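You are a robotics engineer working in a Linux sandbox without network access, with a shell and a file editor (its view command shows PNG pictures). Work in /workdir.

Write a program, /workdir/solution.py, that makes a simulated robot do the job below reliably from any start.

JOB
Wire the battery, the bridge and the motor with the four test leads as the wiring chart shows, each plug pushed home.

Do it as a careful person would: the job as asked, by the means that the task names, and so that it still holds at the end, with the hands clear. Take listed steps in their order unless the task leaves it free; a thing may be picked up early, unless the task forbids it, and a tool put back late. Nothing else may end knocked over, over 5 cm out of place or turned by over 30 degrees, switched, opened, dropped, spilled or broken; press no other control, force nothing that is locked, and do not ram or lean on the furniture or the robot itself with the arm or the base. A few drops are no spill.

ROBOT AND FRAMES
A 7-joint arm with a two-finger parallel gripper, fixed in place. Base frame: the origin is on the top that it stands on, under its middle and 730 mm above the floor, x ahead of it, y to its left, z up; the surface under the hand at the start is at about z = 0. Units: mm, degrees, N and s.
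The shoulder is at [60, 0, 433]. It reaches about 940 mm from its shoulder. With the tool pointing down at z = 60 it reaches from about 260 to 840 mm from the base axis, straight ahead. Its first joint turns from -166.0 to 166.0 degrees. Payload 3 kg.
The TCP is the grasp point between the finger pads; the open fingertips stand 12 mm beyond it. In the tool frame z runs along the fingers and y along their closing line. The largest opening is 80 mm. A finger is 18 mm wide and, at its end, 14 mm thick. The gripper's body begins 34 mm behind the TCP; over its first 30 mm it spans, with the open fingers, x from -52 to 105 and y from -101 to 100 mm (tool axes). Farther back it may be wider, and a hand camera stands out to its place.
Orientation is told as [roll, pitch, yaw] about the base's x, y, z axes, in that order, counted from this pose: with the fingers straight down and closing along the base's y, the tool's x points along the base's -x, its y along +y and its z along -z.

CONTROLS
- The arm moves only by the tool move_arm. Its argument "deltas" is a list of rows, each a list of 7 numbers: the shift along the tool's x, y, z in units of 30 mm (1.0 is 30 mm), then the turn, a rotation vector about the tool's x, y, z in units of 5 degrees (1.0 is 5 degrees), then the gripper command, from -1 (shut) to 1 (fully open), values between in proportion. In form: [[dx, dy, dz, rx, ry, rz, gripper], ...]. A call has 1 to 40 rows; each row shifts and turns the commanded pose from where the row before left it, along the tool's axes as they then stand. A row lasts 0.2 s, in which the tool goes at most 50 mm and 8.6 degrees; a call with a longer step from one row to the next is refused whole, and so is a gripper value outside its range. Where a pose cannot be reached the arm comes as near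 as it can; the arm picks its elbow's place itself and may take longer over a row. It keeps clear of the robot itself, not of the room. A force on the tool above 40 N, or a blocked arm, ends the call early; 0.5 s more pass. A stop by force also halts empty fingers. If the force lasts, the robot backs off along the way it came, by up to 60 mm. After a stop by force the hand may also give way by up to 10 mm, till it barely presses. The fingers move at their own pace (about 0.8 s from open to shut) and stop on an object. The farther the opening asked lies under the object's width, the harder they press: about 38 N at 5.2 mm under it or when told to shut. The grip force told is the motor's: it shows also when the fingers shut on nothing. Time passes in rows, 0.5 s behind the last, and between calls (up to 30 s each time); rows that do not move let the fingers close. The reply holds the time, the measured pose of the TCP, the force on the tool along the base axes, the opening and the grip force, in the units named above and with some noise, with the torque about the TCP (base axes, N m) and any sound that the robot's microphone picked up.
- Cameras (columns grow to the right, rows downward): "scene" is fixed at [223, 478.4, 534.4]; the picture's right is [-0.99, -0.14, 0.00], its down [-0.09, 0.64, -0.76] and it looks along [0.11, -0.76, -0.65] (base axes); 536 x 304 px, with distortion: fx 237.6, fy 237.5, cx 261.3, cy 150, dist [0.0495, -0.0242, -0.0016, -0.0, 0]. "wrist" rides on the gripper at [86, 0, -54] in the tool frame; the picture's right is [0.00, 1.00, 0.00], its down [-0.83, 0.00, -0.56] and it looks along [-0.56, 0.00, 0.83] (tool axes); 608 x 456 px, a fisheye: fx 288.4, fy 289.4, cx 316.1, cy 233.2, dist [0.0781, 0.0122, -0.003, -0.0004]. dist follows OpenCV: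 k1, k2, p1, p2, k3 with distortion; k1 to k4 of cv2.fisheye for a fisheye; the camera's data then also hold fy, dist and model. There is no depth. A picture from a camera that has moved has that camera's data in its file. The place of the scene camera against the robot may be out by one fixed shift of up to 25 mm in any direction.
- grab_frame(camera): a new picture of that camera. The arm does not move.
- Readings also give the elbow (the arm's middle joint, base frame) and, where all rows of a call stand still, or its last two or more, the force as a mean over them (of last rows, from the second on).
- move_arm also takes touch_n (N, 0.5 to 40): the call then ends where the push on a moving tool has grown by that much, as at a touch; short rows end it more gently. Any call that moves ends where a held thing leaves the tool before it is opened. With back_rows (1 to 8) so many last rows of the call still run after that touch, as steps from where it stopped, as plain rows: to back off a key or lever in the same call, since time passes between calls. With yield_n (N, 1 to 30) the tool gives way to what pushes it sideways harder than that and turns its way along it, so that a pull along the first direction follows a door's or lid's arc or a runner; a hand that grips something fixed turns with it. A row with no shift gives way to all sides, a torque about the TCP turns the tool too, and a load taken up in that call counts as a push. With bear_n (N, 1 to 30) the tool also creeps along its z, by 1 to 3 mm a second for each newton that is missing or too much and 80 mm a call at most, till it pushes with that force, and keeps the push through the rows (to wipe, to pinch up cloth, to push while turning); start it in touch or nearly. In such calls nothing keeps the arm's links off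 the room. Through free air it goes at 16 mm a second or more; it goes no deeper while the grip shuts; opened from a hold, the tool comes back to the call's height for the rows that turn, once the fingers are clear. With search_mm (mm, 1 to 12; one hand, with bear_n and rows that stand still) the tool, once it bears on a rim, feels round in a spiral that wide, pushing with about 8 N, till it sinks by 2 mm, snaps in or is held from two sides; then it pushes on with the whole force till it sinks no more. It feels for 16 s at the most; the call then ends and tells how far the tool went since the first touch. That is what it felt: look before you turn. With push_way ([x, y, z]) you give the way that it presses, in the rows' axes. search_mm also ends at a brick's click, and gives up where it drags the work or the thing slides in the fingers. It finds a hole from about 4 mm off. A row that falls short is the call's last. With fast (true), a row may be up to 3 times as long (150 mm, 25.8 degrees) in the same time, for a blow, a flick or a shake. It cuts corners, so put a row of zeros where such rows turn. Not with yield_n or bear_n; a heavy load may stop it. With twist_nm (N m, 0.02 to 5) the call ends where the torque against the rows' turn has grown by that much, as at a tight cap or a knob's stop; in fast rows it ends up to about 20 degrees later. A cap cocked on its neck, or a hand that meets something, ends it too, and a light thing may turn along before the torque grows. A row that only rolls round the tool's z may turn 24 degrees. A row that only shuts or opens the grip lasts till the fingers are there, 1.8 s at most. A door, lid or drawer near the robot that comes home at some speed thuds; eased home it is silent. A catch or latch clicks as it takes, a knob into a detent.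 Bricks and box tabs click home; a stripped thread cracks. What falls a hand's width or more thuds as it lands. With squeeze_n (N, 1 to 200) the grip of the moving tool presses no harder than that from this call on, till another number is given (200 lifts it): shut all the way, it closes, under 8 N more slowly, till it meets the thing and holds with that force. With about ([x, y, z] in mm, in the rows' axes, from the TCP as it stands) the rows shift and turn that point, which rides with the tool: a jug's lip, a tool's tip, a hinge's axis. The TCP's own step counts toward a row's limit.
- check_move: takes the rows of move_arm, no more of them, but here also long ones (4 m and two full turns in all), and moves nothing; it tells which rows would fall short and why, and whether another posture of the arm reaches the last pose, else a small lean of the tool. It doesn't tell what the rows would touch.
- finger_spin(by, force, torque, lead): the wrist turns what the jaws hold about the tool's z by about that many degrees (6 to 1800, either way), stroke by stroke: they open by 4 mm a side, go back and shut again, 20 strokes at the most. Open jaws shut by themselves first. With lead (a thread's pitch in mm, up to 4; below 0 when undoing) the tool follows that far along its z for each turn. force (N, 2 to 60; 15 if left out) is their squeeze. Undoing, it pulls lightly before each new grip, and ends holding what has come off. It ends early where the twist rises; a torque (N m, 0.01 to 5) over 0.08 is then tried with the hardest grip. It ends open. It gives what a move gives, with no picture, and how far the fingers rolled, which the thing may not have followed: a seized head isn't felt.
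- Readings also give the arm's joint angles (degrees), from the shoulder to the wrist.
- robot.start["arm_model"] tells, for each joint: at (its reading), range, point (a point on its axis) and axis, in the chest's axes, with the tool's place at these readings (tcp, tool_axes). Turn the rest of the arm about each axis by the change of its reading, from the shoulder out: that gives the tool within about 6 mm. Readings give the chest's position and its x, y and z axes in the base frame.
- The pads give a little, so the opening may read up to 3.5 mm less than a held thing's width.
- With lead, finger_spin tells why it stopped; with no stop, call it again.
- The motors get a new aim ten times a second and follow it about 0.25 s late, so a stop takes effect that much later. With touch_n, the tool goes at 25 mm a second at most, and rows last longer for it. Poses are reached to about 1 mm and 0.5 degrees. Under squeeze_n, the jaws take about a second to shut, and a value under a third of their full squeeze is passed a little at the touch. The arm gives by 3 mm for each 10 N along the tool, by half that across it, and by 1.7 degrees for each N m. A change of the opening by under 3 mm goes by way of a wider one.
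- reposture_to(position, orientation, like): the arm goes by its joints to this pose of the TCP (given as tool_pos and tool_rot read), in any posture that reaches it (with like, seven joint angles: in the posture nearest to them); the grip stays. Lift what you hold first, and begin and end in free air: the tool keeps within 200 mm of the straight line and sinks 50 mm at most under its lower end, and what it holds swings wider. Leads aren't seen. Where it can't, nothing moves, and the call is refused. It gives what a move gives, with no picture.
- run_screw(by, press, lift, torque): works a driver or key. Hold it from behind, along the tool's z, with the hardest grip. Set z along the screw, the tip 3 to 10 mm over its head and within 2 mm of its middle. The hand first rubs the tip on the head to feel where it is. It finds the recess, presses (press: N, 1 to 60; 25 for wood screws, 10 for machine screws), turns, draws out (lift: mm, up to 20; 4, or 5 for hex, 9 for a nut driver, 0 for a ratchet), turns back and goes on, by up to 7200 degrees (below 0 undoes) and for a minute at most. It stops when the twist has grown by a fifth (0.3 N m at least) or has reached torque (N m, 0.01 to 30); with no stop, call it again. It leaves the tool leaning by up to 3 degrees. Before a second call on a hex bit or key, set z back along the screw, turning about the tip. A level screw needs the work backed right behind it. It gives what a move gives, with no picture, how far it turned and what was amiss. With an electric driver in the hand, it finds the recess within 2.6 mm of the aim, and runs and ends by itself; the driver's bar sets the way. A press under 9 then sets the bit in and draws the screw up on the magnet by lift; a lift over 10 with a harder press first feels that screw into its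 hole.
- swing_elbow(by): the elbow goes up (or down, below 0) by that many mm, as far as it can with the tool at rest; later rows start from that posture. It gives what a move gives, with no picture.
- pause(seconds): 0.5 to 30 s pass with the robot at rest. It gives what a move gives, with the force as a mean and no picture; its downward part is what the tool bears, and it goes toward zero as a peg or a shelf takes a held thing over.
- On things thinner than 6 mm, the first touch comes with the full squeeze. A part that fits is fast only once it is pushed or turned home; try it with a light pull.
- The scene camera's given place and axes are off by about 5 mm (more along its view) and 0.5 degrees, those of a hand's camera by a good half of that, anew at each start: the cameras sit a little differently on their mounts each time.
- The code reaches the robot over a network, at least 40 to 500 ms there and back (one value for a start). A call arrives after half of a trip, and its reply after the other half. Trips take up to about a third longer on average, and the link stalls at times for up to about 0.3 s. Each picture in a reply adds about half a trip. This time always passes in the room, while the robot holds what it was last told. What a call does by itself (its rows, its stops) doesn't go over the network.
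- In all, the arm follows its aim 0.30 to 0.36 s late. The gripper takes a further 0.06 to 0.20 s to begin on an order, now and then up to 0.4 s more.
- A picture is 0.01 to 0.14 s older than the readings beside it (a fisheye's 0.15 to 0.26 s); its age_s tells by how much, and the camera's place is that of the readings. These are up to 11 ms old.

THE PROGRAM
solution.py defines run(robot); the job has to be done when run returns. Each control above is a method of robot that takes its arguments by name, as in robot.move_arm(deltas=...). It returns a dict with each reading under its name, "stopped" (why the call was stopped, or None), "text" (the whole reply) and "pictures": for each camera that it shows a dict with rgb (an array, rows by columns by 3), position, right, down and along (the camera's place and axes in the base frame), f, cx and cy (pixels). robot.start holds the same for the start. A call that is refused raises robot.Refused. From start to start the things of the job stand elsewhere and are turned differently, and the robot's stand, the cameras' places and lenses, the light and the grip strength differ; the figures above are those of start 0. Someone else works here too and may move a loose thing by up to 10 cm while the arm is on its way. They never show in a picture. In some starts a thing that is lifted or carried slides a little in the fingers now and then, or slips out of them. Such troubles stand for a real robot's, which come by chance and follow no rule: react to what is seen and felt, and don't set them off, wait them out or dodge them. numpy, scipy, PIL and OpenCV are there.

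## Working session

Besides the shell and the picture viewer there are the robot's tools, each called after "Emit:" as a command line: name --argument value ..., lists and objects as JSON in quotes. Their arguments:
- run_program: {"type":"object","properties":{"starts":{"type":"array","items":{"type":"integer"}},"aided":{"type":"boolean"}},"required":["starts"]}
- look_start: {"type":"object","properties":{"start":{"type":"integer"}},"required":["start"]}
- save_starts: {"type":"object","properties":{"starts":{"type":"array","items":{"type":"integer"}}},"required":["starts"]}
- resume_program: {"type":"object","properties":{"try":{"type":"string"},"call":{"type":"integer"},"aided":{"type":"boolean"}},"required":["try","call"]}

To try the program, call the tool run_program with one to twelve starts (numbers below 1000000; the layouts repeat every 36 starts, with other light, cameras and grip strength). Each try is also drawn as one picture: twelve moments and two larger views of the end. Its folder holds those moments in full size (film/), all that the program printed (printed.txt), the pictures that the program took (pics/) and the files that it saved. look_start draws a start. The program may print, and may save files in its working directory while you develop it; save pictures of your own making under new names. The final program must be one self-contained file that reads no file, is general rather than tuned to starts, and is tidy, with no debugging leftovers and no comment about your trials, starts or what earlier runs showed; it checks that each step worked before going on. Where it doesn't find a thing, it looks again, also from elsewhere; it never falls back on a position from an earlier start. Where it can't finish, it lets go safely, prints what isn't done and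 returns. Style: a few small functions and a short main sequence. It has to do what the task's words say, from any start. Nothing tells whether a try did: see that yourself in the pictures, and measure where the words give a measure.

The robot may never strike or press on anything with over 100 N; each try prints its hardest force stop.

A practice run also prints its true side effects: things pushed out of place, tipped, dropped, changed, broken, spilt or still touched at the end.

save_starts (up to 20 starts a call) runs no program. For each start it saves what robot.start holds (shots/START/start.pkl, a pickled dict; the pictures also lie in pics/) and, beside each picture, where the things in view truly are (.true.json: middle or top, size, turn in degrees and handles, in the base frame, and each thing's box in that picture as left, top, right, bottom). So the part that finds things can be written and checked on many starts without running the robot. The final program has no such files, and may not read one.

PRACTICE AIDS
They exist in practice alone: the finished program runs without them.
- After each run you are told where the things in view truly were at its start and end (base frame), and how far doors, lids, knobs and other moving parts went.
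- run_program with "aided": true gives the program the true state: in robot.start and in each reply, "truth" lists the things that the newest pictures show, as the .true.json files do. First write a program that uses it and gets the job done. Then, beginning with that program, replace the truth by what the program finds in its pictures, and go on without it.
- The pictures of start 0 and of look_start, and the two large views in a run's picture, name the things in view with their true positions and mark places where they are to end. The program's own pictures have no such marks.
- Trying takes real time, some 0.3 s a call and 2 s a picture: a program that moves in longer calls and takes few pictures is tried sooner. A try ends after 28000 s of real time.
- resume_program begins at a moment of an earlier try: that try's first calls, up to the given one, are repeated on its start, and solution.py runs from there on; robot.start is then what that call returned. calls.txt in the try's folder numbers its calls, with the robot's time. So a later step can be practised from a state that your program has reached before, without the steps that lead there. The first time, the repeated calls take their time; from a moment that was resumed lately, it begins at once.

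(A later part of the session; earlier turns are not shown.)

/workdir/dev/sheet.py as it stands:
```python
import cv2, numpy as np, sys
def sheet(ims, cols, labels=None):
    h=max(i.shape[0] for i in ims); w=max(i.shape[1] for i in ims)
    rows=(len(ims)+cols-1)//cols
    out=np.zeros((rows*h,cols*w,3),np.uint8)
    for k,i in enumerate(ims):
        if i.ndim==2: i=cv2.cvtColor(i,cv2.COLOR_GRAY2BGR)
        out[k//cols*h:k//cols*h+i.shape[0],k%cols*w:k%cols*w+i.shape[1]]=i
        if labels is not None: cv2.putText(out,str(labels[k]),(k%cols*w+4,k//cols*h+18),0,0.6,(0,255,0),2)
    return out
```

Emit:
run_program --starts '[168,169,170,171,172,173,174,175,176,177,178,179]' --aided false

```text
start 168: the program ran to its end; ended at 651 s after 338 calls; force stops 0; side effects: none; picture: runs/033_start168/film.png
truly, at the start (base frame, mm): red test lead middle [299.0, 65.0, 2.0]; red test plug middle [414.0, 22.0, 6.0], turned -100.0 degrees; red test plug middle [421.0, 64.0, 6.0], turned -100.0 degrees; black test lead middle [237.0, 131.0, 3.0]; black test plug middle [347.0, 172.0, 6.0], turned -60.0 degrees; black test plug middle [336.0, 209.0, 6.0], turned -56.0 degrees; blue test lead middle [591.0, 98.0, 2.0]; blue test plug middle [474.0, 118.0, 6.0], turned 78.0 degrees; blue test plug middle [483.0, 159.0, 6.0], turned 78.0 degrees; yellow test lead middle [683.0, 183.0, 2.0]; yellow test plug middle [569.0, 137.0, 6.0], turned 102.0 degrees; yellow test plug middle [561.0, 179.0, 6.0], turned 102.0 degrees
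truly, at the end (base frame, mm): red test lead middle [297.0, 265.0, 51.0]; red test plug middle [222.0, 283.0, 53.0], turned 141.0 degrees; red test plug middle [390.0, 283.0, 53.0], turned -130.0 degrees; black test lead middle [363.0, 285.0, 71.0]; black test plug middle [432.0, 283.0, 53.0], turned -140.0 degrees; black test plug middle [264.0, 283.0, 53.0], turned -70.0 degrees; blue test lead middle [579.0, 290.0, 69.0]; blue test plug middle [474.0, 283.0, 53.0], turned -140.0 degrees; blue test plug middle [714.0, 283.0, 53.0], turned 90.0 degrees; yellow test lead middle [616.0, 299.0, 67.0]; yellow test plug middle [516.0, 283.0, 53.0], turned -131.0 degrees; yellow test plug middle [756.0, 283.0, 53.0], turned 10.0 degrees; wiring chart middle [531.0, 476.0, 133.0], turned -1.0 degrees

start 169: the program ran to its end; ended at 668 s after 314 calls; force stops 0; side effects: none; picture: runs/033_start169/film.png
truly, at the start (base frame, mm): red test lead middle [342.0, -129.0, 4.0]; red test plug middle [365.0, -241.0, 6.0], turned -148.0 degrees; red test plug middle [416.0, -237.0, 6.0], turned -155.0 degrees; black test lead middle [386.0, -140.0, 2.0]; black test plug middle [471.0, -227.0, 6.0], turned -125.0 degrees; black test plug middle [496.0, -193.0, 6.0], turned -127.0 degrees; blue test lead middle [559.0, -437.0, 2.0]; blue test plug middle [462.0, -362.0, 6.0], turned 43.0 degrees; blue test plug middle [493.0, -334.0, 6.0], turned 43.0 degrees; yellow test lead middle [689.0, -343.0, 2.0]; yellow test plug middle [572.0, -307.0, 6.0], turned 63.0 degrees; yellow test plug middle [591.0, -270.0, 6.0], turned 63.0 degrees
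truly, at the end (base frame, mm): red test lead middle [449.0, 1.0, 52.0]; red test plug middle [392.0, 78.0, 53.0], turned -14.0 degrees; red test plug middle [511.0, -40.0, 53.0], turned 175.0 degrees; black test lead middle [489.0, 13.0, 58.0]; black test plug middle [541.0, -70.0, 53.0], turned 175.0 degrees; black test plug middle [422.0, 49.0, 53.0], turned -36.0 degrees; blue test lead middle [641.0, -178.0, 66.0]; blue test plug middle [740.0, -269.0, 53.0], turned -134.0 degrees; blue test plug middle [571.0, -100.0, 53.0], turned 175.0 degrees; yellow test lead middle [655.0, -213.0, 63.0]; yellow test plug middle [600.0, -129.0, 53.0], turned -175.0 degrees; yellow test plug middle [770.0, -299.0, 53.0], turned 146.0 degrees; wiring chart middle [721.0, 10.0, 133.0], turned -47.0 degrees

start 170: the program ran to its end; ended at 730 s after 324 calls; force stops 0; side effects: none; picture: runs/033_start170/film.png
truly, at the start (base frame, mm): red test lead middle [343.0, 227.0, 2.0]; red test plug middle [461.0, 194.0, 6.0], turned -95.0 degrees; red test plug middle [465.0, 236.0, 6.0], turned -95.0 degrees; black test lead middle [240.0, 278.0, 2.0]; black test plug middle [363.0, 270.0, 6.0], turned -84.0 degrees; black test plug middle [358.0, 311.0, 6.0], turned -84.0 degrees; blue test lead middle [775.0, 250.0, 2.0]; blue test plug middle [654.0, 227.0, 6.0], turned 91.0 degrees; blue test plug middle [654.0, 269.0, 6.0], turned 91.0 degrees; yellow test lead middle [662.0, 248.0, 3.0]; yellow test plug middle [545.0, 219.0, 6.0], turned 94.0 degrees; yellow test plug middle [541.0, 261.0, 6.0], turned 94.0 degrees; wiring chart middle [532.0, 571.0, 133.0], turned 2.0 degrees
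truly, at the end (base frame, mm): red test lead middle [300.0, 374.0, 49.0]; red test plug middle [390.0, 383.0, 53.0], turned -140.0 degrees; black test lead middle [335.0, 404.0, 57.0]; black test plug middle [432.0, 383.0, 53.0], turned -140.0 degrees; black test plug middle [264.0, 383.0, 53.0], turned 10.0 degrees; blue test lead middle [576.0, 388.0, 65.0]; blue test plug middle [714.0, 383.0, 53.0], turned -90.0 degrees; blue test plug middle [474.0, 383.0, 53.0], turned -140.0 degrees; yellow test lead middle [615.0, 387.0, 73.0]; yellow test plug middle [756.0, 383.0, 53.0], turned -90.0 degrees; yellow test plug middle [516.0, 383.0, 53.0], turned -130.0 degrees; wiring chart middle [532.0, 571.0, 133.0], turned 2.0 degrees

start 171: the program ran to its end; ended at 642 s after 332 calls; force stops 0; side effects: none; picture: runs/033_start171/film.png
truly, at the start (base frame, mm): red test lead middle [385.0, 181.0, 2.0]; red test plug middle [506.0, 204.0, 6.0], turned -69.0 degrees; red test plug middle [491.0, 243.0, 6.0], turned -69.0 degrees; black test lead middle [197.0, 291.0, 2.0]; black test plug middle [317.0, 281.0, 6.0], turned -90.0 degrees; black test plug middle [317.0, 323.0, 6.0], turned -90.0 degrees; blue test lead middle [573.0, 55.0, 2.0]; blue test plug middle [457.0, 94.0, 6.0], turned 62.0 degrees; blue test plug middle [477.0, 131.0, 6.0], turned 62.0 degrees; yellow test lead middle [709.0, 273.0, 2.0]; yellow test plug middle [590.0, 242.0, 6.0], turned 95.0 degrees; yellow test plug middle [586.0, 284.0, 6.0], turned 95.0 degrees; wiring chart middle [530.0, 572.0, 133.0], turned -1.0 degrees
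truly, at the end (base frame, mm): red test lead middle [312.0, 371.0, 54.0]; red test plug middle [390.0, 383.0, 53.0], turned -140.0 degrees; red test plug middle [222.0, 383.0, 53.0], turned -79.0 degrees; black test lead middle [337.0, 407.0, 58.0]; black test plug middle [432.0, 383.0, 53.0], turned -139.0 degrees; black test plug middle [264.0, 383.0, 53.0], turned 10.0 degrees; blue test lead middle [583.0, 381.0, 69.0]; blue test plug middle [714.0, 383.0, 53.0], turned -90.0 degrees; blue test plug middle [474.0, 383.0, 53.0], turned -150.0 degrees; yellow test lead middle [613.0, 392.0, 70.0]; yellow test plug middle [516.0, 383.0, 53.0], turned -140.0 degrees; yellow test plug middle [756.0, 383.0, 53.0], turned 0.0 degrees; wiring chart middle [530.0, 572.0, 133.0], turned -1.0 degrees

start 172: the program ran to its end; ended at 763 s after 327 calls; force stops 0; side effects: none; picture: runs/033_start172/film.png
truly, at the start (base frame, mm): red test lead middle [96.0, 376.0, 2.0]; red test plug middle [218.0, 384.0, 6.0], turned -76.0 degrees; red test plug middle [208.0, 425.0, 6.0], turned -76.0 degrees; black test lead middle [-26.0, 324.0, 2.0]; black test plug middle [24.0, 436.0, 6.0], turned -19.0 degrees; black test plug middle [-15.0, 446.0, 6.0], turned -14.0 degrees; blue test lead middle [335.0, 633.0, 3.0]; blue test plug middle [313.0, 518.0, 6.0], turned 160.0 degrees; blue test plug middle [286.0, 518.0, 6.0], turned 163.0 degrees; yellow test lead middle [257.0, 601.0, 2.0]; yellow test plug middle [188.0, 500.0, 6.0], turned 136.0 degrees; yellow test plug middle [158.0, 529.0, 6.0], turned 135.0 degrees; wiring chart middle [-73.0, 723.0, 133.0], turned 44.0 degrees
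truly, at the end (base frame, mm): red test lead middle [-44.0, 475.0, 50.0]; red test plug middle [-114.0, 428.0, 53.0], turned 145.0 degrees; red test plug middle [5.0, 547.0, 53.0], turned -85.0 degrees; black test lead middle [-48.0, 522.0, 57.0]; black test plug middle [35.0, 576.0, 53.0], turned -95.0 degrees; black test plug middle [-84.0, 457.0, 53.0], turned 55.0 degrees; blue test lead middle [133.0, 682.0, 66.0]; blue test plug middle [234.0, 776.0, 53.0], turned -45.0 degrees; blue test plug middle [64.0, 606.0, 53.0], turned -85.0 degrees; yellow test lead middle [154.0, 716.0, 67.0]; yellow test plug middle [94.0, 636.0, 53.0], turned -84.0 degrees; yellow test plug middle [264.0, 805.0, 53.0], turned 35.0 degrees; wiring chart middle [-73.0, 723.0, 133.0], turned 44.0 degrees

start 173: the program ran to its end; ended at 585 s after 303 calls; force stops 0; side effects: none; picture: runs/033_start173/film.png
truly, at the start (base frame, mm): red test lead middle [156.0, -268.0, 2.0]; red test plug middle [169.0, -390.0, 6.0], turned -164.0 degrees; red test plug middle [210.0, -378.0, 6.0], turned -164.0 degrees; black test lead middle [289.0, -217.0, 2.0]; black test plug middle [270.0, -336.0, 6.0], turned 176.0 degrees; black test plug middle [312.0, -339.0, 6.0], turned 176.0 degrees; blue test lead middle [90.0, -573.0, 2.0]; blue test plug middle [118.0, -454.0, 6.0], turned -23.0 degrees; blue test plug middle [157.0, -471.0, 6.0], turned -23.0 degrees; yellow test lead middle [261.0, -702.0, 2.0]; yellow test plug middle [264.0, -580.0, 6.0], turned -11.0 degrees; yellow test plug middle [306.0, -588.0, 6.0], turned -11.0 degrees
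truly, at the end (base frame, mm): red test lead middle [368.0, -265.0, 53.0]; red test plug middle [383.0, -172.0, 53.0], turned -70.0 degrees; red test plug middle [383.0, -340.0, 53.0], turned 140.0 degrees; black test lead middle [406.0, -287.0, 59.0]; black test plug middle [383.0, -382.0, 53.0], turned 130.0 degrees; black test plug middle [383.0, -214.0, 53.0], turned -80.0 degrees; blue test lead middle [382.0, -530.0, 67.0]; blue test plug middle [383.0, -664.0, 53.0], turned -179.0 degrees; blue test plug middle [383.0, -424.0, 53.0], turned 130.0 degrees; yellow test lead middle [391.0, -564.0, 68.0]; yellow test plug middle [383.0, -466.0, 53.0], turned 140.0 degrees; yellow test plug middle [383.0, -706.0, 53.0], turned -80.0 degrees; wiring chart middle [572.0, -422.0, 133.0], turned -92.0 degrees

start 174: the program ran to its end; ended at 665 s after 343 calls; force stops 1, the hardest at 40 N; side effects: none; picture: runs/033_start174/film.png
truly, at the start (base frame, mm): red test lead middle [-25.0, 256.0, 2.0]; red test plug middle [69.0, 335.0, 6.0], turned -40.0 degrees; red test plug middle [37.0, 362.0, 6.0], turned -40.0 degrees; black test lead middle [-23.0, 374.0, 2.0]; black test plug middle [85.0, 431.0, 6.0], turned -52.0 degrees; black test plug middle [59.0, 465.0, 6.0], turned -52.0 degrees; blue test lead middle [314.0, 487.0, 2.0]; blue test plug middle [255.0, 380.0, 6.0], turned 141.0 degrees; blue test plug middle [222.0, 406.0, 6.0], turned 141.0 degrees; yellow test lead middle [300.0, 638.0, 2.0]; yellow test plug middle [189.0, 587.0, 6.0], turned 105.0 degrees; yellow test plug middle [178.0, 627.0, 6.0], turned 105.0 degrees; wiring chart middle [-71.0, 713.0, 133.0], turned 42.0 degrees
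truly, at the end (base frame, mm): red test lead middle [-30.0, 473.0, 46.0]; red test plug middle [-114.0, 428.0, 53.0], turned 55.0 degrees; red test plug middle [5.0, 547.0, 53.0], turned -85.0 degrees; black test lead middle [-50.0, 522.0, 58.0]; black test plug middle [35.0, 576.0, 53.0], turned -105.0 degrees; black test plug middle [-84.0, 457.0, 53.0], turned 56.0 degrees; blue test lead middle [141.0, 682.0, 68.0]; blue test plug middle [234.0, 776.0, 53.0], turned -43.0 degrees; blue test plug middle [64.0, 606.0, 53.0], turned -105.0 degrees; yellow test lead middle [157.0, 711.0, 68.0]; yellow test plug middle [94.0, 636.0, 53.0], turned -95.0 degrees; yellow test plug middle [264.0, 806.0, 53.0], turned 36.0 degrees; wiring chart middle [-71.0, 713.0, 133.0], turned 42.0 degrees

start 175: the program ran to its end; ended at 618 s after 323 calls; force stops 0; side effects: none; picture: runs/033_start175/film.png
truly, at the start (base frame, mm): red test lead middle [262.0, 141.0, 2.0]; red test plug middle [384.0, 127.0, 6.0], turned -86.0 degrees; red test plug middle [381.0, 169.0, 6.0], turned -86.0 degrees; black test lead middle [380.0, 299.0, 2.0]; black test plug middle [470.0, 217.0, 6.0], turned -124.0 degrees; black test plug middle [493.0, 252.0, 6.0], turned -124.0 degrees; blue test lead middle [596.0, 203.0, 2.0]; blue test plug middle [510.0, 117.0, 6.0], turned 125.0 degrees; blue test plug middle [486.0, 152.0, 6.0], turned 125.0 degrees; yellow test lead middle [708.0, 268.0, 3.0]; yellow test plug middle [586.0, 261.0, 6.0], turned 83.0 degrees; yellow test plug middle [590.0, 304.0, 6.0], turned 83.0 degrees
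truly, at the end (base frame, mm): red test lead middle [300.0, 374.0, 49.0]; red test plug middle [390.0, 383.0, 53.0], turned -139.0 degrees; black test lead middle [335.0, 404.0, 58.0]; black test plug middle [432.0, 383.0, 53.0], turned -140.0 degrees; black test plug middle [264.0, 383.0, 53.0], turned 10.0 degrees; blue test lead middle [575.0, 390.0, 66.0]; blue test plug middle [714.0, 383.0, 53.0], turned -90.0 degrees; blue test plug middle [474.0, 383.0, 53.0], turned -140.0 degrees; yellow test lead middle [616.0, 392.0, 73.0]; yellow test plug middle [516.0, 383.0, 53.0], turned -130.0 degrees; yellow test plug middle [756.0, 383.0, 53.0], turned 1.0 degrees; wiring chart middle [506.0, 566.0, 133.0], turned 5.0 degrees

start 176: the program ran to its end; ended at 680 s after 337 calls; force stops 0; side effects: none; picture: runs/033_start176/film.png
truly, at the start (base frame, mm): red test lead middle [100.0, 283.0, 2.0]; red test plug middle [153.0, 393.0, 6.0], turned -16.0 degrees; red test plug middle [113.0, 405.0, 6.0], turned -16.0 degrees; black test lead middle [29.0, 430.0, 2.0]; black test plug middle [144.0, 475.0, 6.0], turned -59.0 degrees; black test plug middle [122.0, 511.0, 6.0], turned -59.0 degrees; blue test lead middle [349.0, 472.0, 2.0]; blue test plug middle [261.0, 387.0, 6.0], turned 124.0 degrees; blue test plug middle [237.0, 422.0, 6.0], turned 124.0 degrees; yellow test lead middle [345.0, 611.0, 2.0]; yellow test plug middle [242.0, 545.0, 6.0], turned 113.0 degrees; yellow test plug middle [226.0, 583.0, 6.0], turned 113.0 degrees
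truly, at the end (base frame, mm): red test lead middle [-35.0, 482.0, 52.0]; red test plug middle [-114.0, 428.0, 53.0], turned 55.0 degrees; red test plug middle [5.0, 547.0, 53.0], turned -85.0 degrees; black test lead middle [-50.0, 523.0, 57.0]; black test plug middle [35.0, 576.0, 53.0], turned -95.0 degrees; black test plug middle [-84.0, 458.0, 53.0], turned 55.0 degrees; blue test lead middle [140.0, 688.0, 70.0]; blue test plug middle [234.0, 776.0, 53.0], turned -45.0 degrees; blue test plug middle [64.0, 606.0, 53.0], turned -105.0 degrees; yellow test lead middle [163.0, 701.0, 74.0]; yellow test plug middle [264.0, 805.0, 53.0], turned -54.0 degrees; yellow test plug middle [94.0, 636.0, 53.0], turned -95.0 degrees; wiring chart middle [-46.0, 766.0, 133.0], turned 43.0 degrees

start 177: the program ran to its end; ended at 800 s after 362 calls; force stops 0; side effects: none; picture: runs/033_start177/film.png
truly, at the start (base frame, mm): red test lead middle [307.0, -99.0, 2.0]; red test plug middle [318.0, -221.0, 6.0], turned -165.0 degrees; red test plug middle [359.0, -210.0, 6.0], turned -165.0 degrees; black test lead middle [382.0, -35.0, 3.0]; black test plug middle [399.0, -151.0, 6.0], turned -170.0 degrees; black test plug middle [440.0, -144.0, 6.0], turned -170.0 degrees; blue test lead middle [489.0, -376.0, 2.0]; blue test plug middle [411.0, -281.0, 6.0], turned 29.0 degrees; blue test plug middle [448.0, -261.0, 6.0], turned 29.0 degrees; yellow test lead middle [698.0, -330.0, 2.0]; yellow test plug middle [593.0, -283.0, 6.0], turned 69.0 degrees; yellow test plug middle [608.0, -243.0, 6.0], turned 69.0 degrees
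truly, at the end (base frame, mm): red test lead middle [442.0, 20.0, 56.0]; red test plug middle [392.0, 79.0, 53.0], turned 75.0 degrees; red test plug middle [511.0, -40.0, 53.0], turned 175.0 degrees; black test lead middle [487.0, 18.0, 61.0]; black test plug middle [541.0, -70.0, 53.0], turned 175.0 degrees; black test plug middle [422.0, 49.0, 53.0], turned -36.0 degrees; blue test lead middle [644.0, -176.0, 66.0]; blue test plug middle [740.0, -269.0, 53.0], turned -134.0 degrees; blue test plug middle [571.0, -100.0, 53.0], turned 175.0 degrees; yellow test lead middle [662.0, -206.0, 75.0]; yellow test plug middle [600.0, -129.0, 53.0], turned -175.0 degrees; yellow test plug middle [770.0, -299.0, 53.0], turned 53.0 degrees; wiring chart middle [718.0, 19.0, 133.0], turned -46.0 degrees

start 178: the program ran to its end; ended at 666 s after 354 calls; force stops 0; side effects: none; picture: runs/033_start178/film.png
truly, at the start (base frame, mm): red test lead middle [155.0, -164.0, 2.0]; red test plug middle [143.0, -286.0, 6.0], turned -176.0 degrees; red test plug middle [185.0, -283.0, 6.0], turned -176.0 degrees; black test lead middle [218.0, -273.0, 2.0]; black test plug middle [208.0, -396.0, 6.0], turned -170.0 degrees; black test plug middle [249.0, -389.0, 6.0], turned -170.0 degrees; blue test lead middle [182.0, -579.0, 2.0]; blue test plug middle [110.0, -481.0, 6.0], turned 27.0 degrees; blue test plug middle [147.0, -462.0, 6.0], turned 25.0 degrees; yellow test lead middle [181.0, -673.0, 4.0]; yellow test plug middle [172.0, -551.0, 6.0], turned -7.0 degrees; yellow test plug middle [216.0, -555.0, 6.0], turned -3.0 degrees; wiring chart middle [524.0, -455.0, 133.0], turned -91.0 degrees
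truly, at the end (base frame, mm): red test lead middle [317.0, -315.0, 54.0]; red test plug middle [333.0, -222.0, 53.0], turned -80.0 degrees; red test plug middle [333.0, -390.0, 53.0], turned 130.0 degrees; black test lead middle [354.0, -333.0, 57.0]; black test plug middle [333.0, -432.0, 53.0], turned 130.0 degrees; black test plug middle [333.0, -264.0, 53.0], turned -80.0 degrees; blue test lead middle [331.0, -577.0, 65.0]; blue test plug middle [333.0, -714.0, 53.0], turned -180.0 degrees; blue test plug middle [333.0, -474.0, 53.0], turned 130.0 degrees; yellow test lead middle [321.0, -622.0, 57.0]; yellow test plug middle [333.0, -756.0, 53.0], turned 170.0 degrees; yellow test plug middle [333.0, -516.0, 53.0], turned 140.0 degrees; wiring chart middle [524.0, -455.0, 133.0], turned -91.0 degrees

start 179: the program ran to its end; ended at 975 s after 448 calls; force stops 0; side effects: none; picture: runs/033_start179/film.png
truly, at the start (base frame, mm): red test lead middle [81.0, 417.0, 7.0]; red test plug middle [200.0, 437.0, 6.0], turned -71.0 degrees; red test plug middle [187.0, 477.0, 6.0], turned -71.0 degrees; black test lead middle [16.0, 344.0, 2.0]; black test plug middle [79.0, 450.0, 6.0], turned -20.0 degrees; black test plug middle [39.0, 465.0, 6.0], turned -20.0 degrees; blue test lead middle [365.0, 649.0, 2.0]; blue test plug middle [331.0, 532.0, 6.0], turned 154.0 degrees; blue test plug middle [294.0, 550.0, 6.0], turned 154.0 degrees; yellow test lead middle [256.0, 701.0, 2.0]; yellow test plug middle [196.0, 610.0, 6.0], turned 159.0 degrees; yellow test plug middle [156.0, 625.0, 6.0], turned 159.0 degrees; wiring chart middle [-40.0, 759.0, 133.0], turned 44.0 degrees
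truly, at the end (base frame, mm): red test lead middle [-36.0, 480.0, 51.0]; red test plug middle [5.0, 547.0, 53.0], turned -84.0 degrees; black test lead middle [-53.0, 522.0, 56.0]; black test plug middle [34.0, 576.0, 53.0], turned -94.0 degrees; blue test lead middle [130.0, 681.0, 66.0]; blue test plug middle [234.0, 776.0, 53.0], turned -44.0 degrees; blue test plug middle [64.0, 606.0, 53.0], turned -94.0 degrees; yellow test lead middle [164.0, 707.0, 72.0]; yellow test plug middle [94.0, 636.0, 53.0], turned -83.0 degrees; yellow test plug middle [264.0, 805.0, 53.0], turned 125.0 degrees; wiring chart middle [-40.0, 759.0, 133.0], turned 44.0 degrees
```

```bash
cd /workdir; cmp solution.py dev/final_v4.py && echo same; for d in runs/033_start*; do echo "$d printed: $(wc -c < $d/printed.txt)"; done; cat dev/lastins.py; ls runs/033_start174; head -5 runs/033_start174/calls.txt; grep -n -i -E "force|stop" runs/033_start174/calls.txt | head -20
```

```text
same
runs/033_start168 printed: 0
runs/033_start169 printed: 0
runs/033_start170 printed: 0
runs/033_start171 printed: 0
runs/033_start172 printed: 0
runs/033_start173 printed: 0
runs/033_start174 printed: 0
runs/033_start175 printed: 0
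runs/033_start176 printed: 0
runs/033_start177 printed: 0
runs/033_start178 printed: 0
runs/033_start179 printed: 0
# the pictures of the last inspection round of some tries, cropped round the plug
import cv2, numpy as np, sys, glob
from sheet import sheet
ims=[];names=[]
for run in sys.argv[1:]:
    for f in sorted(glob.glob(f'/workdir/runs/{run}/pics/*_wrist.png'))[-8:]:
        im=cv2.imread(f)[170:330,236:396]; ims.append(cv2.resize((255*(im/255)**0.7).astype(np.uint8)[::-1,::-1],None,fx=1.0,fy=1.0)); names.append(run[9:]+'/'+f[-13:-10])
cv2.imwrite('a.png',sheet(ims,8,names))
calls.txt
film
film.png
pics
printed.txt
solution.py
1 1.5 s move_arm
2 5.8 s reposture_to
3 5.9 s grab_frame
4 9.1 s reposture_to
5 9.2 s grab_frame
```

```bash
cd /workdir; python dev/lastins.py runs/033_start170 runs/033_start175 runs/033_start179 runs/033_start174 runs/033_start177; ls -la dev/a.png
```

```text
-rw-r--r-- 1 agent agent 1582075 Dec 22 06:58 dev/a.pngTraceback (most recent call last):
  File "/workdir/dev/lastins.py", line 8, in <module>
    cv2.imwrite('a.png',sheet(ims,8,names))
                        ~~~~~^^^^^^^^^^^^^
  File "/workdir/dev/sheet.py", line 3, in sheet
    h=max(i.shape[0] for i in ims); w=max(i.shape[1] for i in ims)
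ValueError: max() iterable argument is empty
```

```bash
cd /workdir/dev; python lastins.py 033_start170 033_start175 033_start179 033_start174 033_start177 033_start178; ls -la a.png
```

```text
-rw-r--r-- 1 agent agent 2023337 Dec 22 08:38 a.png
```

View /workdir/dev/a.png

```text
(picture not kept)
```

```bash
cd /workdir/dev; python lastins.py 033_start168 033_start169 033_start171 033_start172 033_start173 033_start176; cd /workdir; ls runs/033_start175/pics | tail -16; for s in 174 179 177; do echo == $s; awk '{printf "%s:%s:%s ", $1,$2,substr($4,1,2)}' runs/033_start$s/calls.txt | fold -w 220; echo; done; ls runs/033_start174/film
```

```text
338_wrist.json
338_wrist.png
340_wrist.json
340_wrist.png
343_wrist.json
343_wrist.png
348_wrist.json
348_wrist.png
353_wrist.json
353_wrist.png
357_wrist.json
357_wrist.png
361_wrist.json
361_wrist.png
366_wrist.json
366_wrist.png
== 174
1:1.5:mo 2:5.8:re 3:5.9:gr 4:9.1:re 5:9.2:gr 6:11.5:re 7:11.5:gr 8:13.5:re 9:15.3:re 10:15.4:gr 11:18.1:re 12:18.2:gr 13:22.8:re 14:22.9:gr 15:25.3:re 16:25.4:gr 17:30.6:re 18:32.4:re 19:34.1:mo 20:34.2:gr 21:36.1:mo 22:
39.3:mo 23:40.6:mo 24:42.2:mo 25:44.4:re 26:45.7:mo 27:47.0:mo 28:49.3:mo 29:50.6:mo 30:52.5:mo 31:55.3:re 32:55.4:gr 33:57.8:re 34:57.9:gr 35:62.2:re 36:64.5:re 37:65.8:mo 38:65.9:gr 39:67.8:mo 40:70.5:mo 41:71.8:mo 42:
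74.8:mo 43:76.9:re 44:78.7:re 45:81.5:re 46:84.0:mo 47:87.7:mo 48:89.1:re 49:91.6:mo 50:96.3:mo 51:97.4:mo 52:100.2:mo 53:105.5:mo 54:107.2:mo 55:108.1:mo 56:111.0:mo 57:113.7:mo 58:115.7:mo 59:118.4:mo 60:119.6:re 61:12
1.7:mo 62:121.8:gr 63:124.1:mo 64:127.5:re 65:127.5:gr 66:130.0:re 67:130.0:gr 68:133.8:re 69:134.9:mo 70:135.0:gr 71:137.0:mo 72:139.7:mo 73:141.2:mo 74:143.6:mo 75:145.5:re 76:147.3:re 77:149.3:re 78:151.3:re 79:152.7:
mo 80:153.8:mo 81:155.3:mo 82:158.0:mo 83:163.3:mo 84:165.1:mo 85:166.0:mo 86:168.9:mo 87:171.6:mo 88:173.3:mo 89:176.0:mo 90:177.6:re 91:179.7:mo 92:179.8:gr 93:182.1:mo 94:184.7:re 95:187.0:re 96:187.0:gr 97:189.5:re 9
8:189.6:gr 99:196.7:re 100:197.8:mo 101:197.9:gr 102:199.8:mo 103:202.7:mo 104:204.0:mo 105:205.6:mo 106:208.2:re 107:209.6:mo 108:210.9:mo 109:213.0:mo 110:214.3:mo 111:216.2:mo 112:217.8:re 113:219.3:re 114:219.4:gr 11
5:222.0:re 116:222.1:gr 117:227.1:re 118:228.4:mo 119:228.4:gr 120:230.3:mo 121:233.1:mo 122:234.3:mo 123:237.5:mo 124:239.2:re 125:240.8:re 126:243.4:re 127:245.9:mo 128:249.6:mo 129:251.2:re 130:253.7:mo 131:258.4:mo 1
32:259.7:mo 133:262.6:mo 134:268.0:mo 135:269.7:mo 136:270.6:mo 137:273.5:mo 138:276.2:mo 139:277.9:mo 140:280.6:mo 141:281.9:re 142:284.0:mo 143:284.1:gr 144:286.4:mo 145:288.5:re 146:290.7:re 147:290.8:gr 148:293.2:re 
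149:293.3:gr 150:297.0:re 151:298.1:mo 152:298.2:gr 153:300.1:mo 154:302.8:mo 155:304.1:mo 156:306.2:mo 157:308.1:re 158:309.9:re 159:311.8:re 160:313.8:re 161:315.1:mo 162:316.2:mo 163:317.8:mo 164:320.4:mo 165:325.8:mo
 166:327.4:mo 167:328.4:mo 168:331.3:mo 169:334.0:mo 170:335.7:mo 171:338.4:mo 172:339.9:re 173:342.0:mo 174:342.1:gr 175:344.4:mo 176:346.8:re 177:349.0:re 178:349.1:gr 179:351.8:re 180:351.9:gr 181:355.9:re 182:357.0:m
o 183:357.1:gr 184:358.9:mo 185:361.9:mo 186:363.4:mo 187:366.5:mo 188:369.2:re 189:372.0:re 190:374.5:mo 191:378.2:mo 192:379.6:re 193:382.1:mo 194:386.8:mo 195:388.1:mo 196:391.1:mo 197:396.4:mo 198:398.1:mo 199:399.0:
mo 200:402.0:mo 201:404.7:mo 202:406.4:mo 203:409.1:mo 204:410.4:re 205:412.5:mo 206:412.6:gr 207:414.9:mo 208:417.8:re 209:417.9:gr 210:420.6:re 211:420.7:gr 212:425.4:re 213:426.5:mo 214:426.6:gr 215:428.4:mo 216:431.1
:mo 217:432.7:mo 218:435.8:mo 219:439.1:re 220:442.2:re 221:444.7:mo 222:448.4:mo 223:449.7:re 224:452.2:mo 225:456.9:mo 226:458.2:mo 227:461.5:mo 228:466.8:mo 229:468.5:mo 230:469.4:mo 231:472.3:mo 232:475.0:mo 233:476.
8:mo 234:479.5:mo 235:480.7:re 236:482.8:mo 237:482.9:gr 238:485.2:mo 239:488.1:re 240:488.2:gr 241:490.8:re 242:490.9:gr 243:494.9:re 244:496.0:mo 245:496.1:gr 246:498.0:mo 247:500.7:mo 248:502.2:mo 249:504.1:mo 250:506
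.3:re 251:508.3:re 252:509.6:mo 253:510.7:mo 254:512.2:mo 255:515.3:mo 256:520.6:mo 257:522.4:mo 258:523.3:mo 259:525.6:mo 260:526.5:mo 261:527.4:mo 262:528.3:mo 263:530.7:mo 264:531.6:mo 265:532.8:mo 266:533.7:mo 267:53
6.6:mo 268:539.7:mo 269:541.4:mo 270:542.5:mo 271:543.8:mo 272:544.9:mo 273:546.2:mo 274:549.1:mo 275:550.0:mo 276:550.1:gr 277:552.5:mo 278:554.3:re 279:556.1:re 280:556.1:gr 281:558.8:re 282:558.8:gr 283:562.6:re 284:5
63.7:mo 285:563.8:gr 286:565.6:mo 287:568.3:mo 288:569.6:mo 289:571.9:mo 290:574.0:re 291:576.2:re 292:577.5:mo 293:578.6:mo 294:580.1:mo 295:583.4:mo 296:588.7:mo 297:590.4:mo 298:591.3:mo 299:594.3:mo 300:597.0:mo 301:
599.1:mo 302:601.8:mo 303:603.2:re 304:605.3:mo 305:605.4:gr 306:607.7:mo 307:609.4:re 308:611.5:mo 309:611.6:gr 310:613.9:mo 311:615.7:re 312:617.5:re 313:619.6:mo 314:619.7:gr 315:622.0:mo 316:623.7:re 317:625.3:re 318
:627.4:mo 319:627.5:gr 320:629.8:mo 321:631.9:re 322:634.0:mo 323:634.1:gr 324:636.4:mo 325:638.1:re 326:639.7:re 327:641.8:mo 328:641.9:gr 329:644.2:mo 330:645.7:re 331:647.8:mo 332:647.9:gr 333:650.2:mo 334:651.6:re 33
5:653.7:mo 336:653.8:gr 337:656.1:mo 338:657.2:re 339:659.3:mo 340:659.4:gr 341:661.7:mo 342:663.0:mo 343:664.7:mo 
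== 179
1:2.1:mo 2:6.8:re 3:7.1:gr 4:10.7:re 5:11.1:gr 6:13.7:re 7:14.1:gr 8:16.3:re 9:18.5:re 10:18.8:gr 11:22.7:re 12:23.1:gr 13:28.5:re 14:28.9:gr 15:31.8:re 16:32.2:gr 17:37.2:re 18:39.4:re 19:41.4:mo 20:41.8:gr 21:44.1:mo 2
2:47.0:mo 23:48.8:mo 24:52.1:mo 25:54.1:re 26:56.0:re 27:58.9:re 28:61.7:mo 29:65.7:mo 30:67.3:re 31:70.1:mo 32:75.1:mo 33:76.5:mo 34:79.8:mo 35:85.4:mo 36:87.4:mo 37:88.6:mo 38:91.1:mo 39:92.2:mo 40:93.4:mo 41:94.6:mo 4
2:97.1:mo 43:98.5:mo 44:99.9:mo 45:101.1:mo 46:103.6:mo 47:104.8:mo 48:106.1:mo 49:107.3:mo 50:110.1:mo 51:111.5:mo 52:113.0:mo 53:116.4:mo 54:122.0:mo 55:124.0:mo 56:125.2:mo 57:128.4:mo 58:131.4:mo 59:133.4:mo 60:136.4
:mo 61:137.9:re 62:140.3:mo 63:140.7:gr 64:143.4:mo 65:147.0:re 66:147.3:gr 67:150.2:re 68:150.6:gr 69:155.1:re 70:156.4:mo 71:156.8:gr 72:159.0:mo 73:162.0:mo 74:163.8:mo 75:166.3:mo 76:168.4:re 77:170.6:re 78:172.8:re 
79:175.0:re 80:176.6:mo 81:178.0:mo 82:179.8:mo 83:182.9:mo 84:188.5:mo 85:190.5:mo 86:191.7:mo 87:194.9:mo 88:197.9:mo 89:200.1:mo 90:203.1:mo 91:204.2:mo 92:204.7:gr 93:207.3:mo 94:210.1:re 95:212.7:re 96:213.1:gr 97:2
16.0:re 98:216.3:gr 99:220.4:re 100:222.8:re 101:224.3:mo 102:224.7:gr 103:227.1:mo 104:230.1:mo 105:231.9:mo 106:235.3:mo 107:237.7:re 108:239.7:re 109:242.7:re 110:245.5:mo 111:249.5:mo 112:251.1:re 113:253.9:mo 114:25
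8.9:mo 115:260.4:mo 116:263.6:mo 117:269.2:mo 118:271.2:mo 119:272.4:mo 120:274.9:mo 121:276.1:mo 122:277.3:mo 123:278.5:mo 124:281.6:mo 125:284.6:mo 126:286.6:mo 127:289.6:mo 128:291.2:re 129:293.5:mo 130:293.9:gr 131:2
96.7:mo 132:299.2:re 133:301.5:re 134:301.9:gr 135:304.7:re 136:305.1:gr 137:310.1:re 138:311.4:mo 139:311.8:gr 140:314.1:mo 141:317.1:mo 142:318.8:mo 143:321.3:mo 144:323.4:re 145:325.5:re 146:327.6:re 147:329.8:re 148:
331.4:mo 149:332.8:mo 150:334.6:mo 151:337.6:mo 152:343.1:mo 153:345.1:mo 154:346.2:mo 155:349.4:mo 156:352.4:mo 157:354.4:mo 158:357.4:mo 159:359.2:re 160:361.6:mo 161:361.9:gr 162:364.6:mo 163:367.3:re 164:369.8:re 165
:370.1:gr 166:373.3:re 167:373.6:gr 168:380.8:re 169:382.2:mo 170:382.6:gr 171:384.9:mo 172:388.1:mo 173:389.7:mo 174:391.4:mo 175:393.3:re 176:394.9:mo 177:396.4:mo 178:398.9:mo 179:400.5:mo 180:402.7:mo 181:405.3:re 18
2:405.7:gr 183:408.9:re 184:409.3:gr 185:413.5:re 186:415.1:mo 187:415.5:gr 188:417.8:mo 189:420.7:mo 190:422.3:mo 191:425.7:mo 192:428.6:re 193:431.5:re 194:434.3:mo 195:438.3:mo 196:439.9:re 197:442.6:mo 198:447.6:mo 1
99:449.1:mo 200:452.4:mo 201:458.0:mo 202:460.0:mo 203:461.2:mo 204:463.7:mo 205:464.9:mo 206:466.0:mo 207:467.2:mo 208:469.7:mo 209:470.8:mo 210:472.3:mo 211:473.5:mo 212:475.9:mo 213:477.1:mo 214:478.4:mo 215:479.6:mo 
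216:482.8:mo 217:485.8:mo 218:487.8:mo 219:490.8:mo 220:492.3:re 221:494.7:mo 222:495.0:gr 223:497.7:mo 224:500.9:re 225:501.2:gr 226:504.4:re 227:504.8:gr 228:511.2:re 229:512.5:mo 230:512.9:gr 231:515.2:mo 232:518.4:mo
 233:520.1:mo 234:521.9:mo 235:524.2:re 236:525.8:mo 237:527.4:mo 238:529.7:mo 239:531.3:mo 240:533.5:mo 241:536.0:re 242:536.4:gr 243:539.4:re 244:539.9:gr 245:543.9:re 246:546.4:re 247:547.9:mo 248:548.3:gr 249:550.6:m
o 250:553.5:mo 251:555.1:mo 252:558.4:mo 253:563.7:re 254:566.5:mo 255:570.5:mo 256:571.9:re 257:574.6:mo 258:579.6:mo 259:581.0:mo 260:584.4:mo 261:590.0:mo 262:592.0:mo 263:593.2:mo 264:596.3:mo 265:599.3:mo 266:601.3:
mo 267:604.3:mo 268:605.7:re 269:608.1:mo 270:608.5:gr 271:611.2:mo 272:614.5:re 273:614.8:gr 274:617.8:re 275:618.2:gr 276:622.5:re 277:624.0:mo 278:624.3:gr 279:626.6:mo 280:629.6:mo 281:631.2:mo 282:633.5:mo 283:635.9
:re 284:639.0:re 285:640.6:mo 286:642.9:mo 287:644.6:mo 288:648.0:mo 289:653.6:mo 290:655.5:mo 291:656.7:mo 292:659.9:mo 293:662.9:mo 294:664.9:mo 295:667.9:mo 296:669.5:re 297:671.9:mo 298:672.3:gr 299:675.0:mo 300:677.
3:re 301:679.4:re 302:679.7:gr 303:682.7:re 304:683.1:gr 305:687.6:re 306:689.0:mo 307:689.3:gr 308:691.6:mo 309:694.6:mo 310:696.2:mo 311:698.8:mo 312:701.3:re 313:703.7:re 314:705.3:mo 315:706.7:mo 316:708.5:mo 317:712
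.2:mo 318:717.8:mo 319:719.8:mo 320:721.0:mo 321:723.7:mo 322:724.9:mo 323:726.1:mo 324:727.2:mo 325:729.8:mo 326:731.0:mo 327:732.5:mo 328:733.7:mo 329:736.3:mo 330:737.5:mo 331:739.1:mo 332:740.3:mo 333:743.1:mo 334:74
4.2:mo 335:746.0:mo 336:749.5:mo 337:755.2:mo 338:757.2:mo 339:758.5:mo 340:761.1:mo 341:762.4:mo 342:763.5:mo 343:764.7:mo 344:767.5:mo 345:768.6:mo 346:770.0:mo 347:771.4:mo 348:774.2:mo 349:775.4:mo 350:777.0:mo 351:7
78.2:mo 352:780.9:mo 353:782.1:mo 354:783.9:mo 355:787.5:mo 356:793.1:mo 357:794.9:mo 358:796.2:mo 359:798.8:mo 360:799.9:mo 361:801.3:mo 362:802.5:mo 363:805.1:mo 364:806.3:mo 365:807.8:mo 366:809.0:mo 367:811.7:mo 368:
812.9:mo 369:815.3:mo 370:816.5:mo 371:819.3:mo 372:820.6:mo 373:822.5:mo 374:825.3:re 375:827.7:re 376:829.3:mo 377:831.8:mo 378:834.2:mo 379:835.8:mo 380:838.0:mo 381:839.3:mo 382:841.1:mo 383:843.2:re 384:843.6:gr 385
:846.7:re 386:847.1:gr 387:852.3:re 388:853.9:mo 389:854.2:gr 390:856.5:mo 391:859.5:mo 392:861.1:mo 393:863.8:mo 394:866.4:re 395:868.8:re 396:870.5:mo 397:872.5:mo 398:874.9:mo 399:877.8:mo 400:883.4:mo 401:885.3:mo 40
2:886.5:mo 403:889.7:mo 404:892.7:mo 405:895.1:mo 406:898.1:mo 407:899.7:re 408:902.1:mo 409:902.4:gr 410:905.1:mo 411:907.1:re 412:909.5:mo 413:909.8:gr 414:912.5:mo 415:914.5:re 416:916.6:re 417:919.0:mo 418:919.3:gr 4
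19:922.0:mo 420:924.1:re 421:926.1:re 422:928.5:mo 423:928.9:gr 424:931.5:mo 425:933.5:re 426:935.4:re 427:937.8:mo 428:938.1:gr 429:940.8:mo 430:942.8:re 431:944.9:re 432:947.2:mo 433:947.6:gr 434:950.3:mo 435:952.2:re 
436:954.6:mo 437:954.9:gr 438:957.6:mo 439:959.5:re 440:961.9:mo 441:962.3:gr 442:965.0:mo 443:966.4:re 444:968.7:mo 445:969.1:gr 446:971.8:mo 447:973.4:mo 448:975.2:mo 
== 177
1:2.1:mo 2:4.2:re 3:4.5:gr 4:8.2:re 5:8.6:gr 6:11.5:re 7:11.8:gr 8:14.4:re 9:16.9:re 10:17.2:gr 11:20.0:re 12:20.3:gr 13:25.5:re 14:25.8:gr 15:28.5:re 16:28.9:gr 17:33.9:re 18:36.2:re 19:38.2:mo 20:38.5:gr 21:40.8:mo 22:
43.8:mo 23:45.4:mo 24:48.7:mo 25:51.0:re 26:53.0:re 27:56.2:re 28:59.0:mo 29:63.0:mo 30:64.7:re 31:67.5:mo 32:72.5:mo 33:74.1:mo 34:77.3:mo 35:82.9:mo 36:84.8:mo 37:86.0:mo 38:89.2:mo 39:92.2:mo 40:94.7:mo 41:97.7:mo 42:
99.2:re 43:101.6:mo 44:101.9:gr 45:104.7:mo 46:107.2:re 47:109.7:re 48:110.0:gr 49:112.6:re 50:113.0:gr 51:117.4:re 52:118.8:mo 53:119.1:gr 54:121.3:mo 55:124.3:mo 56:125.9:mo 57:128.6:mo 58:130.8:re 59:132.9:re 60:135.1
:re 61:137.3:re 62:138.9:mo 63:140.3:mo 64:142.1:mo 65:145.2:mo 66:150.8:mo 67:152.8:mo 68:154.0:mo 69:157.2:mo 70:160.2:mo 71:162.2:mo 72:165.4:mo 73:167.2:re 74:169.6:mo 75:169.9:gr 76:172.6:mo 77:175.1:re 78:177.4:re 
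79:177.8:gr 80:180.5:re 81:180.8:gr 82:185.2:re 83:186.6:mo 84:186.9:gr 85:189.2:mo 86:192.2:mo 87:194.2:mo 88:197.6:mo 89:199.5:re 90:201.5:re 91:204.6:re 92:207.4:mo 93:211.4:mo 94:212.9:re 95:215.7:mo 96:220.7:mo 97:2
22.3:mo 98:225.5:mo 99:231.1:mo 100:233.1:mo 101:234.3:mo 102:237.5:mo 103:240.5:mo 104:242.5:mo 105:245.5:mo 106:247.0:re 107:249.4:mo 108:249.8:gr 109:252.5:mo 110:255.0:re 111:257.4:re 112:257.7:gr 113:260.4:re 114:26
0.7:gr 115:265.5:re 116:266.9:mo 117:267.2:gr 118:269.5:mo 119:272.5:mo 120:274.3:mo 121:277.1:mo 122:279.4:re 123:281.5:re 124:283.7:re 125:286.0:re 126:287.6:mo 127:289.0:mo 128:290.8:mo 129:293.8:mo 130:299.4:mo 131:3
01.4:mo 132:302.5:mo 133:305.7:mo 134:308.7:mo 135:310.7:mo 136:313.7:mo 137:315.6:re 138:318.0:mo 139:318.4:gr 140:321.0:mo 141:323.5:re 142:325.8:re 143:326.2:gr 144:329.0:re 145:329.3:gr 146:333.8:re 147:335.2:mo 148:
335.5:gr 149:337.8:mo 150:340.8:mo 151:342.4:mo 152:345.7:mo 153:349.0:re 154:352.3:re 155:355.1:mo 156:359.1:mo 157:360.4:re 158:363.2:mo 159:368.2:mo 160:369.8:mo 161:373.3:mo 162:378.9:mo 163:380.9:mo 164:382.1:mo 165
:385.3:mo 166:388.3:mo 167:390.3:mo 168:393.3:mo 169:394.8:re 170:397.2:mo 171:397.5:gr 172:400.2:mo 173:403.3:re 174:403.6:gr 175:406.4:re 176:406.8:gr 177:412.6:re 178:413.9:mo 179:414.3:gr 180:416.6:mo 181:419.8:mo 18
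2:421.4:mo 183:423.2:mo 184:425.4:re 185:427.0:mo 186:428.6:mo 187:431.0:mo 188:432.6:mo 189:434.8:mo 190:436.9:re 191:437.2:gr 192:440.0:re 193:440.3:gr 194:444.5:re 195:447.1:re 196:448.7:mo 197:449.0:gr 198:451.3:mo 1
99:454.3:mo 200:455.9:mo 201:459.2:mo 202:464.4:re 203:467.2:mo 204:471.2:mo 205:472.8:re 206:475.6:mo 207:480.6:mo 208:482.0:mo 209:485.5:mo 210:491.1:mo 211:493.1:mo 212:494.2:mo 213:497.4:mo 214:500.4:mo 215:502.4:mo 
216:505.6:mo 217:507.1:re 218:509.6:mo 219:510.0:gr 220:512.7:mo 221:516.0:re 222:516.4:gr 223:519.1:re 224:519.4:gr 225:523.9:re 226:525.3:mo 227:525.6:gr 228:528.0:mo 229:531.0:mo 230:532.6:mo 231:534.8:mo 232:537.3:re
 233:539.8:re 234:541.4:mo 235:542.7:mo 236:544.5:mo 237:547.8:mo 238:553.4:mo 239:555.4:mo 240:556.6:mo 241:559.8:mo 242:562.8:mo 243:565.2:mo 244:568.2:mo 245:569.8:re 246:572.2:mo 247:572.5:gr 248:575.2:mo 249:577.5:r
e 250:579.6:re 251:579.9:gr 252:582.7:re 253:583.0:gr 254:587.6:re 255:589.0:mo 256:589.4:gr 257:591.6:mo 258:594.6:mo 259:596.2:mo 260:598.7:mo 261:601.3:re 262:604.0:re 263:605.6:mo 264:607.0:mo 265:608.8:mo 266:612.0:
mo 267:617.6:mo 268:619.6:mo 269:620.8:mo 270:623.4:mo 271:624.6:mo 272:625.8:mo 273:627.0:mo 274:629.4:mo 275:630.6:mo 276:632.0:mo 277:633.2:mo 278:635.7:mo 279:636.9:mo 280:638.2:mo 281:639.4:mo 282:642.1:mo 283:643.3
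:mo 284:644.9:mo 285:648.3:mo 286:653.9:mo 287:655.9:mo 288:657.0:mo 289:659.8:mo 290:661.1:mo 291:662.3:mo 292:663.5:mo 293:666.1:mo 294:667.3:mo 295:668.7:mo 296:669.9:mo 297:672.6:mo 298:673.8:mo 299:675.2:mo 300:676.
4:mo 301:678.7:mo 302:679.9:mo 303:681.6:mo 304:685.1:mo 305:690.7:mo 306:692.5:mo 307:693.6:mo 308:696.2:mo 309:697.4:mo 310:698.8:mo 311:700.0:mo 312:702.7:mo 313:703.9:mo 314:705.5:mo 315:706.7:mo 316:709.9:mo 317:713
.3:mo 318:715.5:mo 319:716.9:mo 320:718.5:mo 321:721.3:mo 322:723.3:mo 323:726.3:mo 324:727.8:re 325:730.2:mo 326:730.5:gr 327:733.2:mo 328:736.2:re 329:738.6:mo 330:739.0:gr 331:741.6:mo 332:743.8:re 333:746.2:mo 334:74
6.6:gr 335:749.3:mo 336:751.7:re 337:754.1:mo 338:754.4:gr 339:757.2:mo 340:759.8:re 341:762.1:mo 342:762.5:gr 343:765.2:mo 344:767.2:re 345:769.3:re 346:771.7:mo 347:772.0:gr 348:774.7:mo 349:776.5:re 350:778.9:mo 351:7
79.2:gr 352:781.9:mo 353:783.7:re 354:786.1:mo 355:786.5:gr 356:789.2:mo 357:791.2:re 358:793.6:mo 359:793.9:gr 360:796.6:mo 361:798.2:mo 362:800.2:mo 
00_0s.png
01_25s.png
02_62s.png
03_88s.png
04_122s.png
05_154s.png
06_219s.png
07_274s.png
08_338s.png
09_421s.png
10_580s.png
11_665s.png
```

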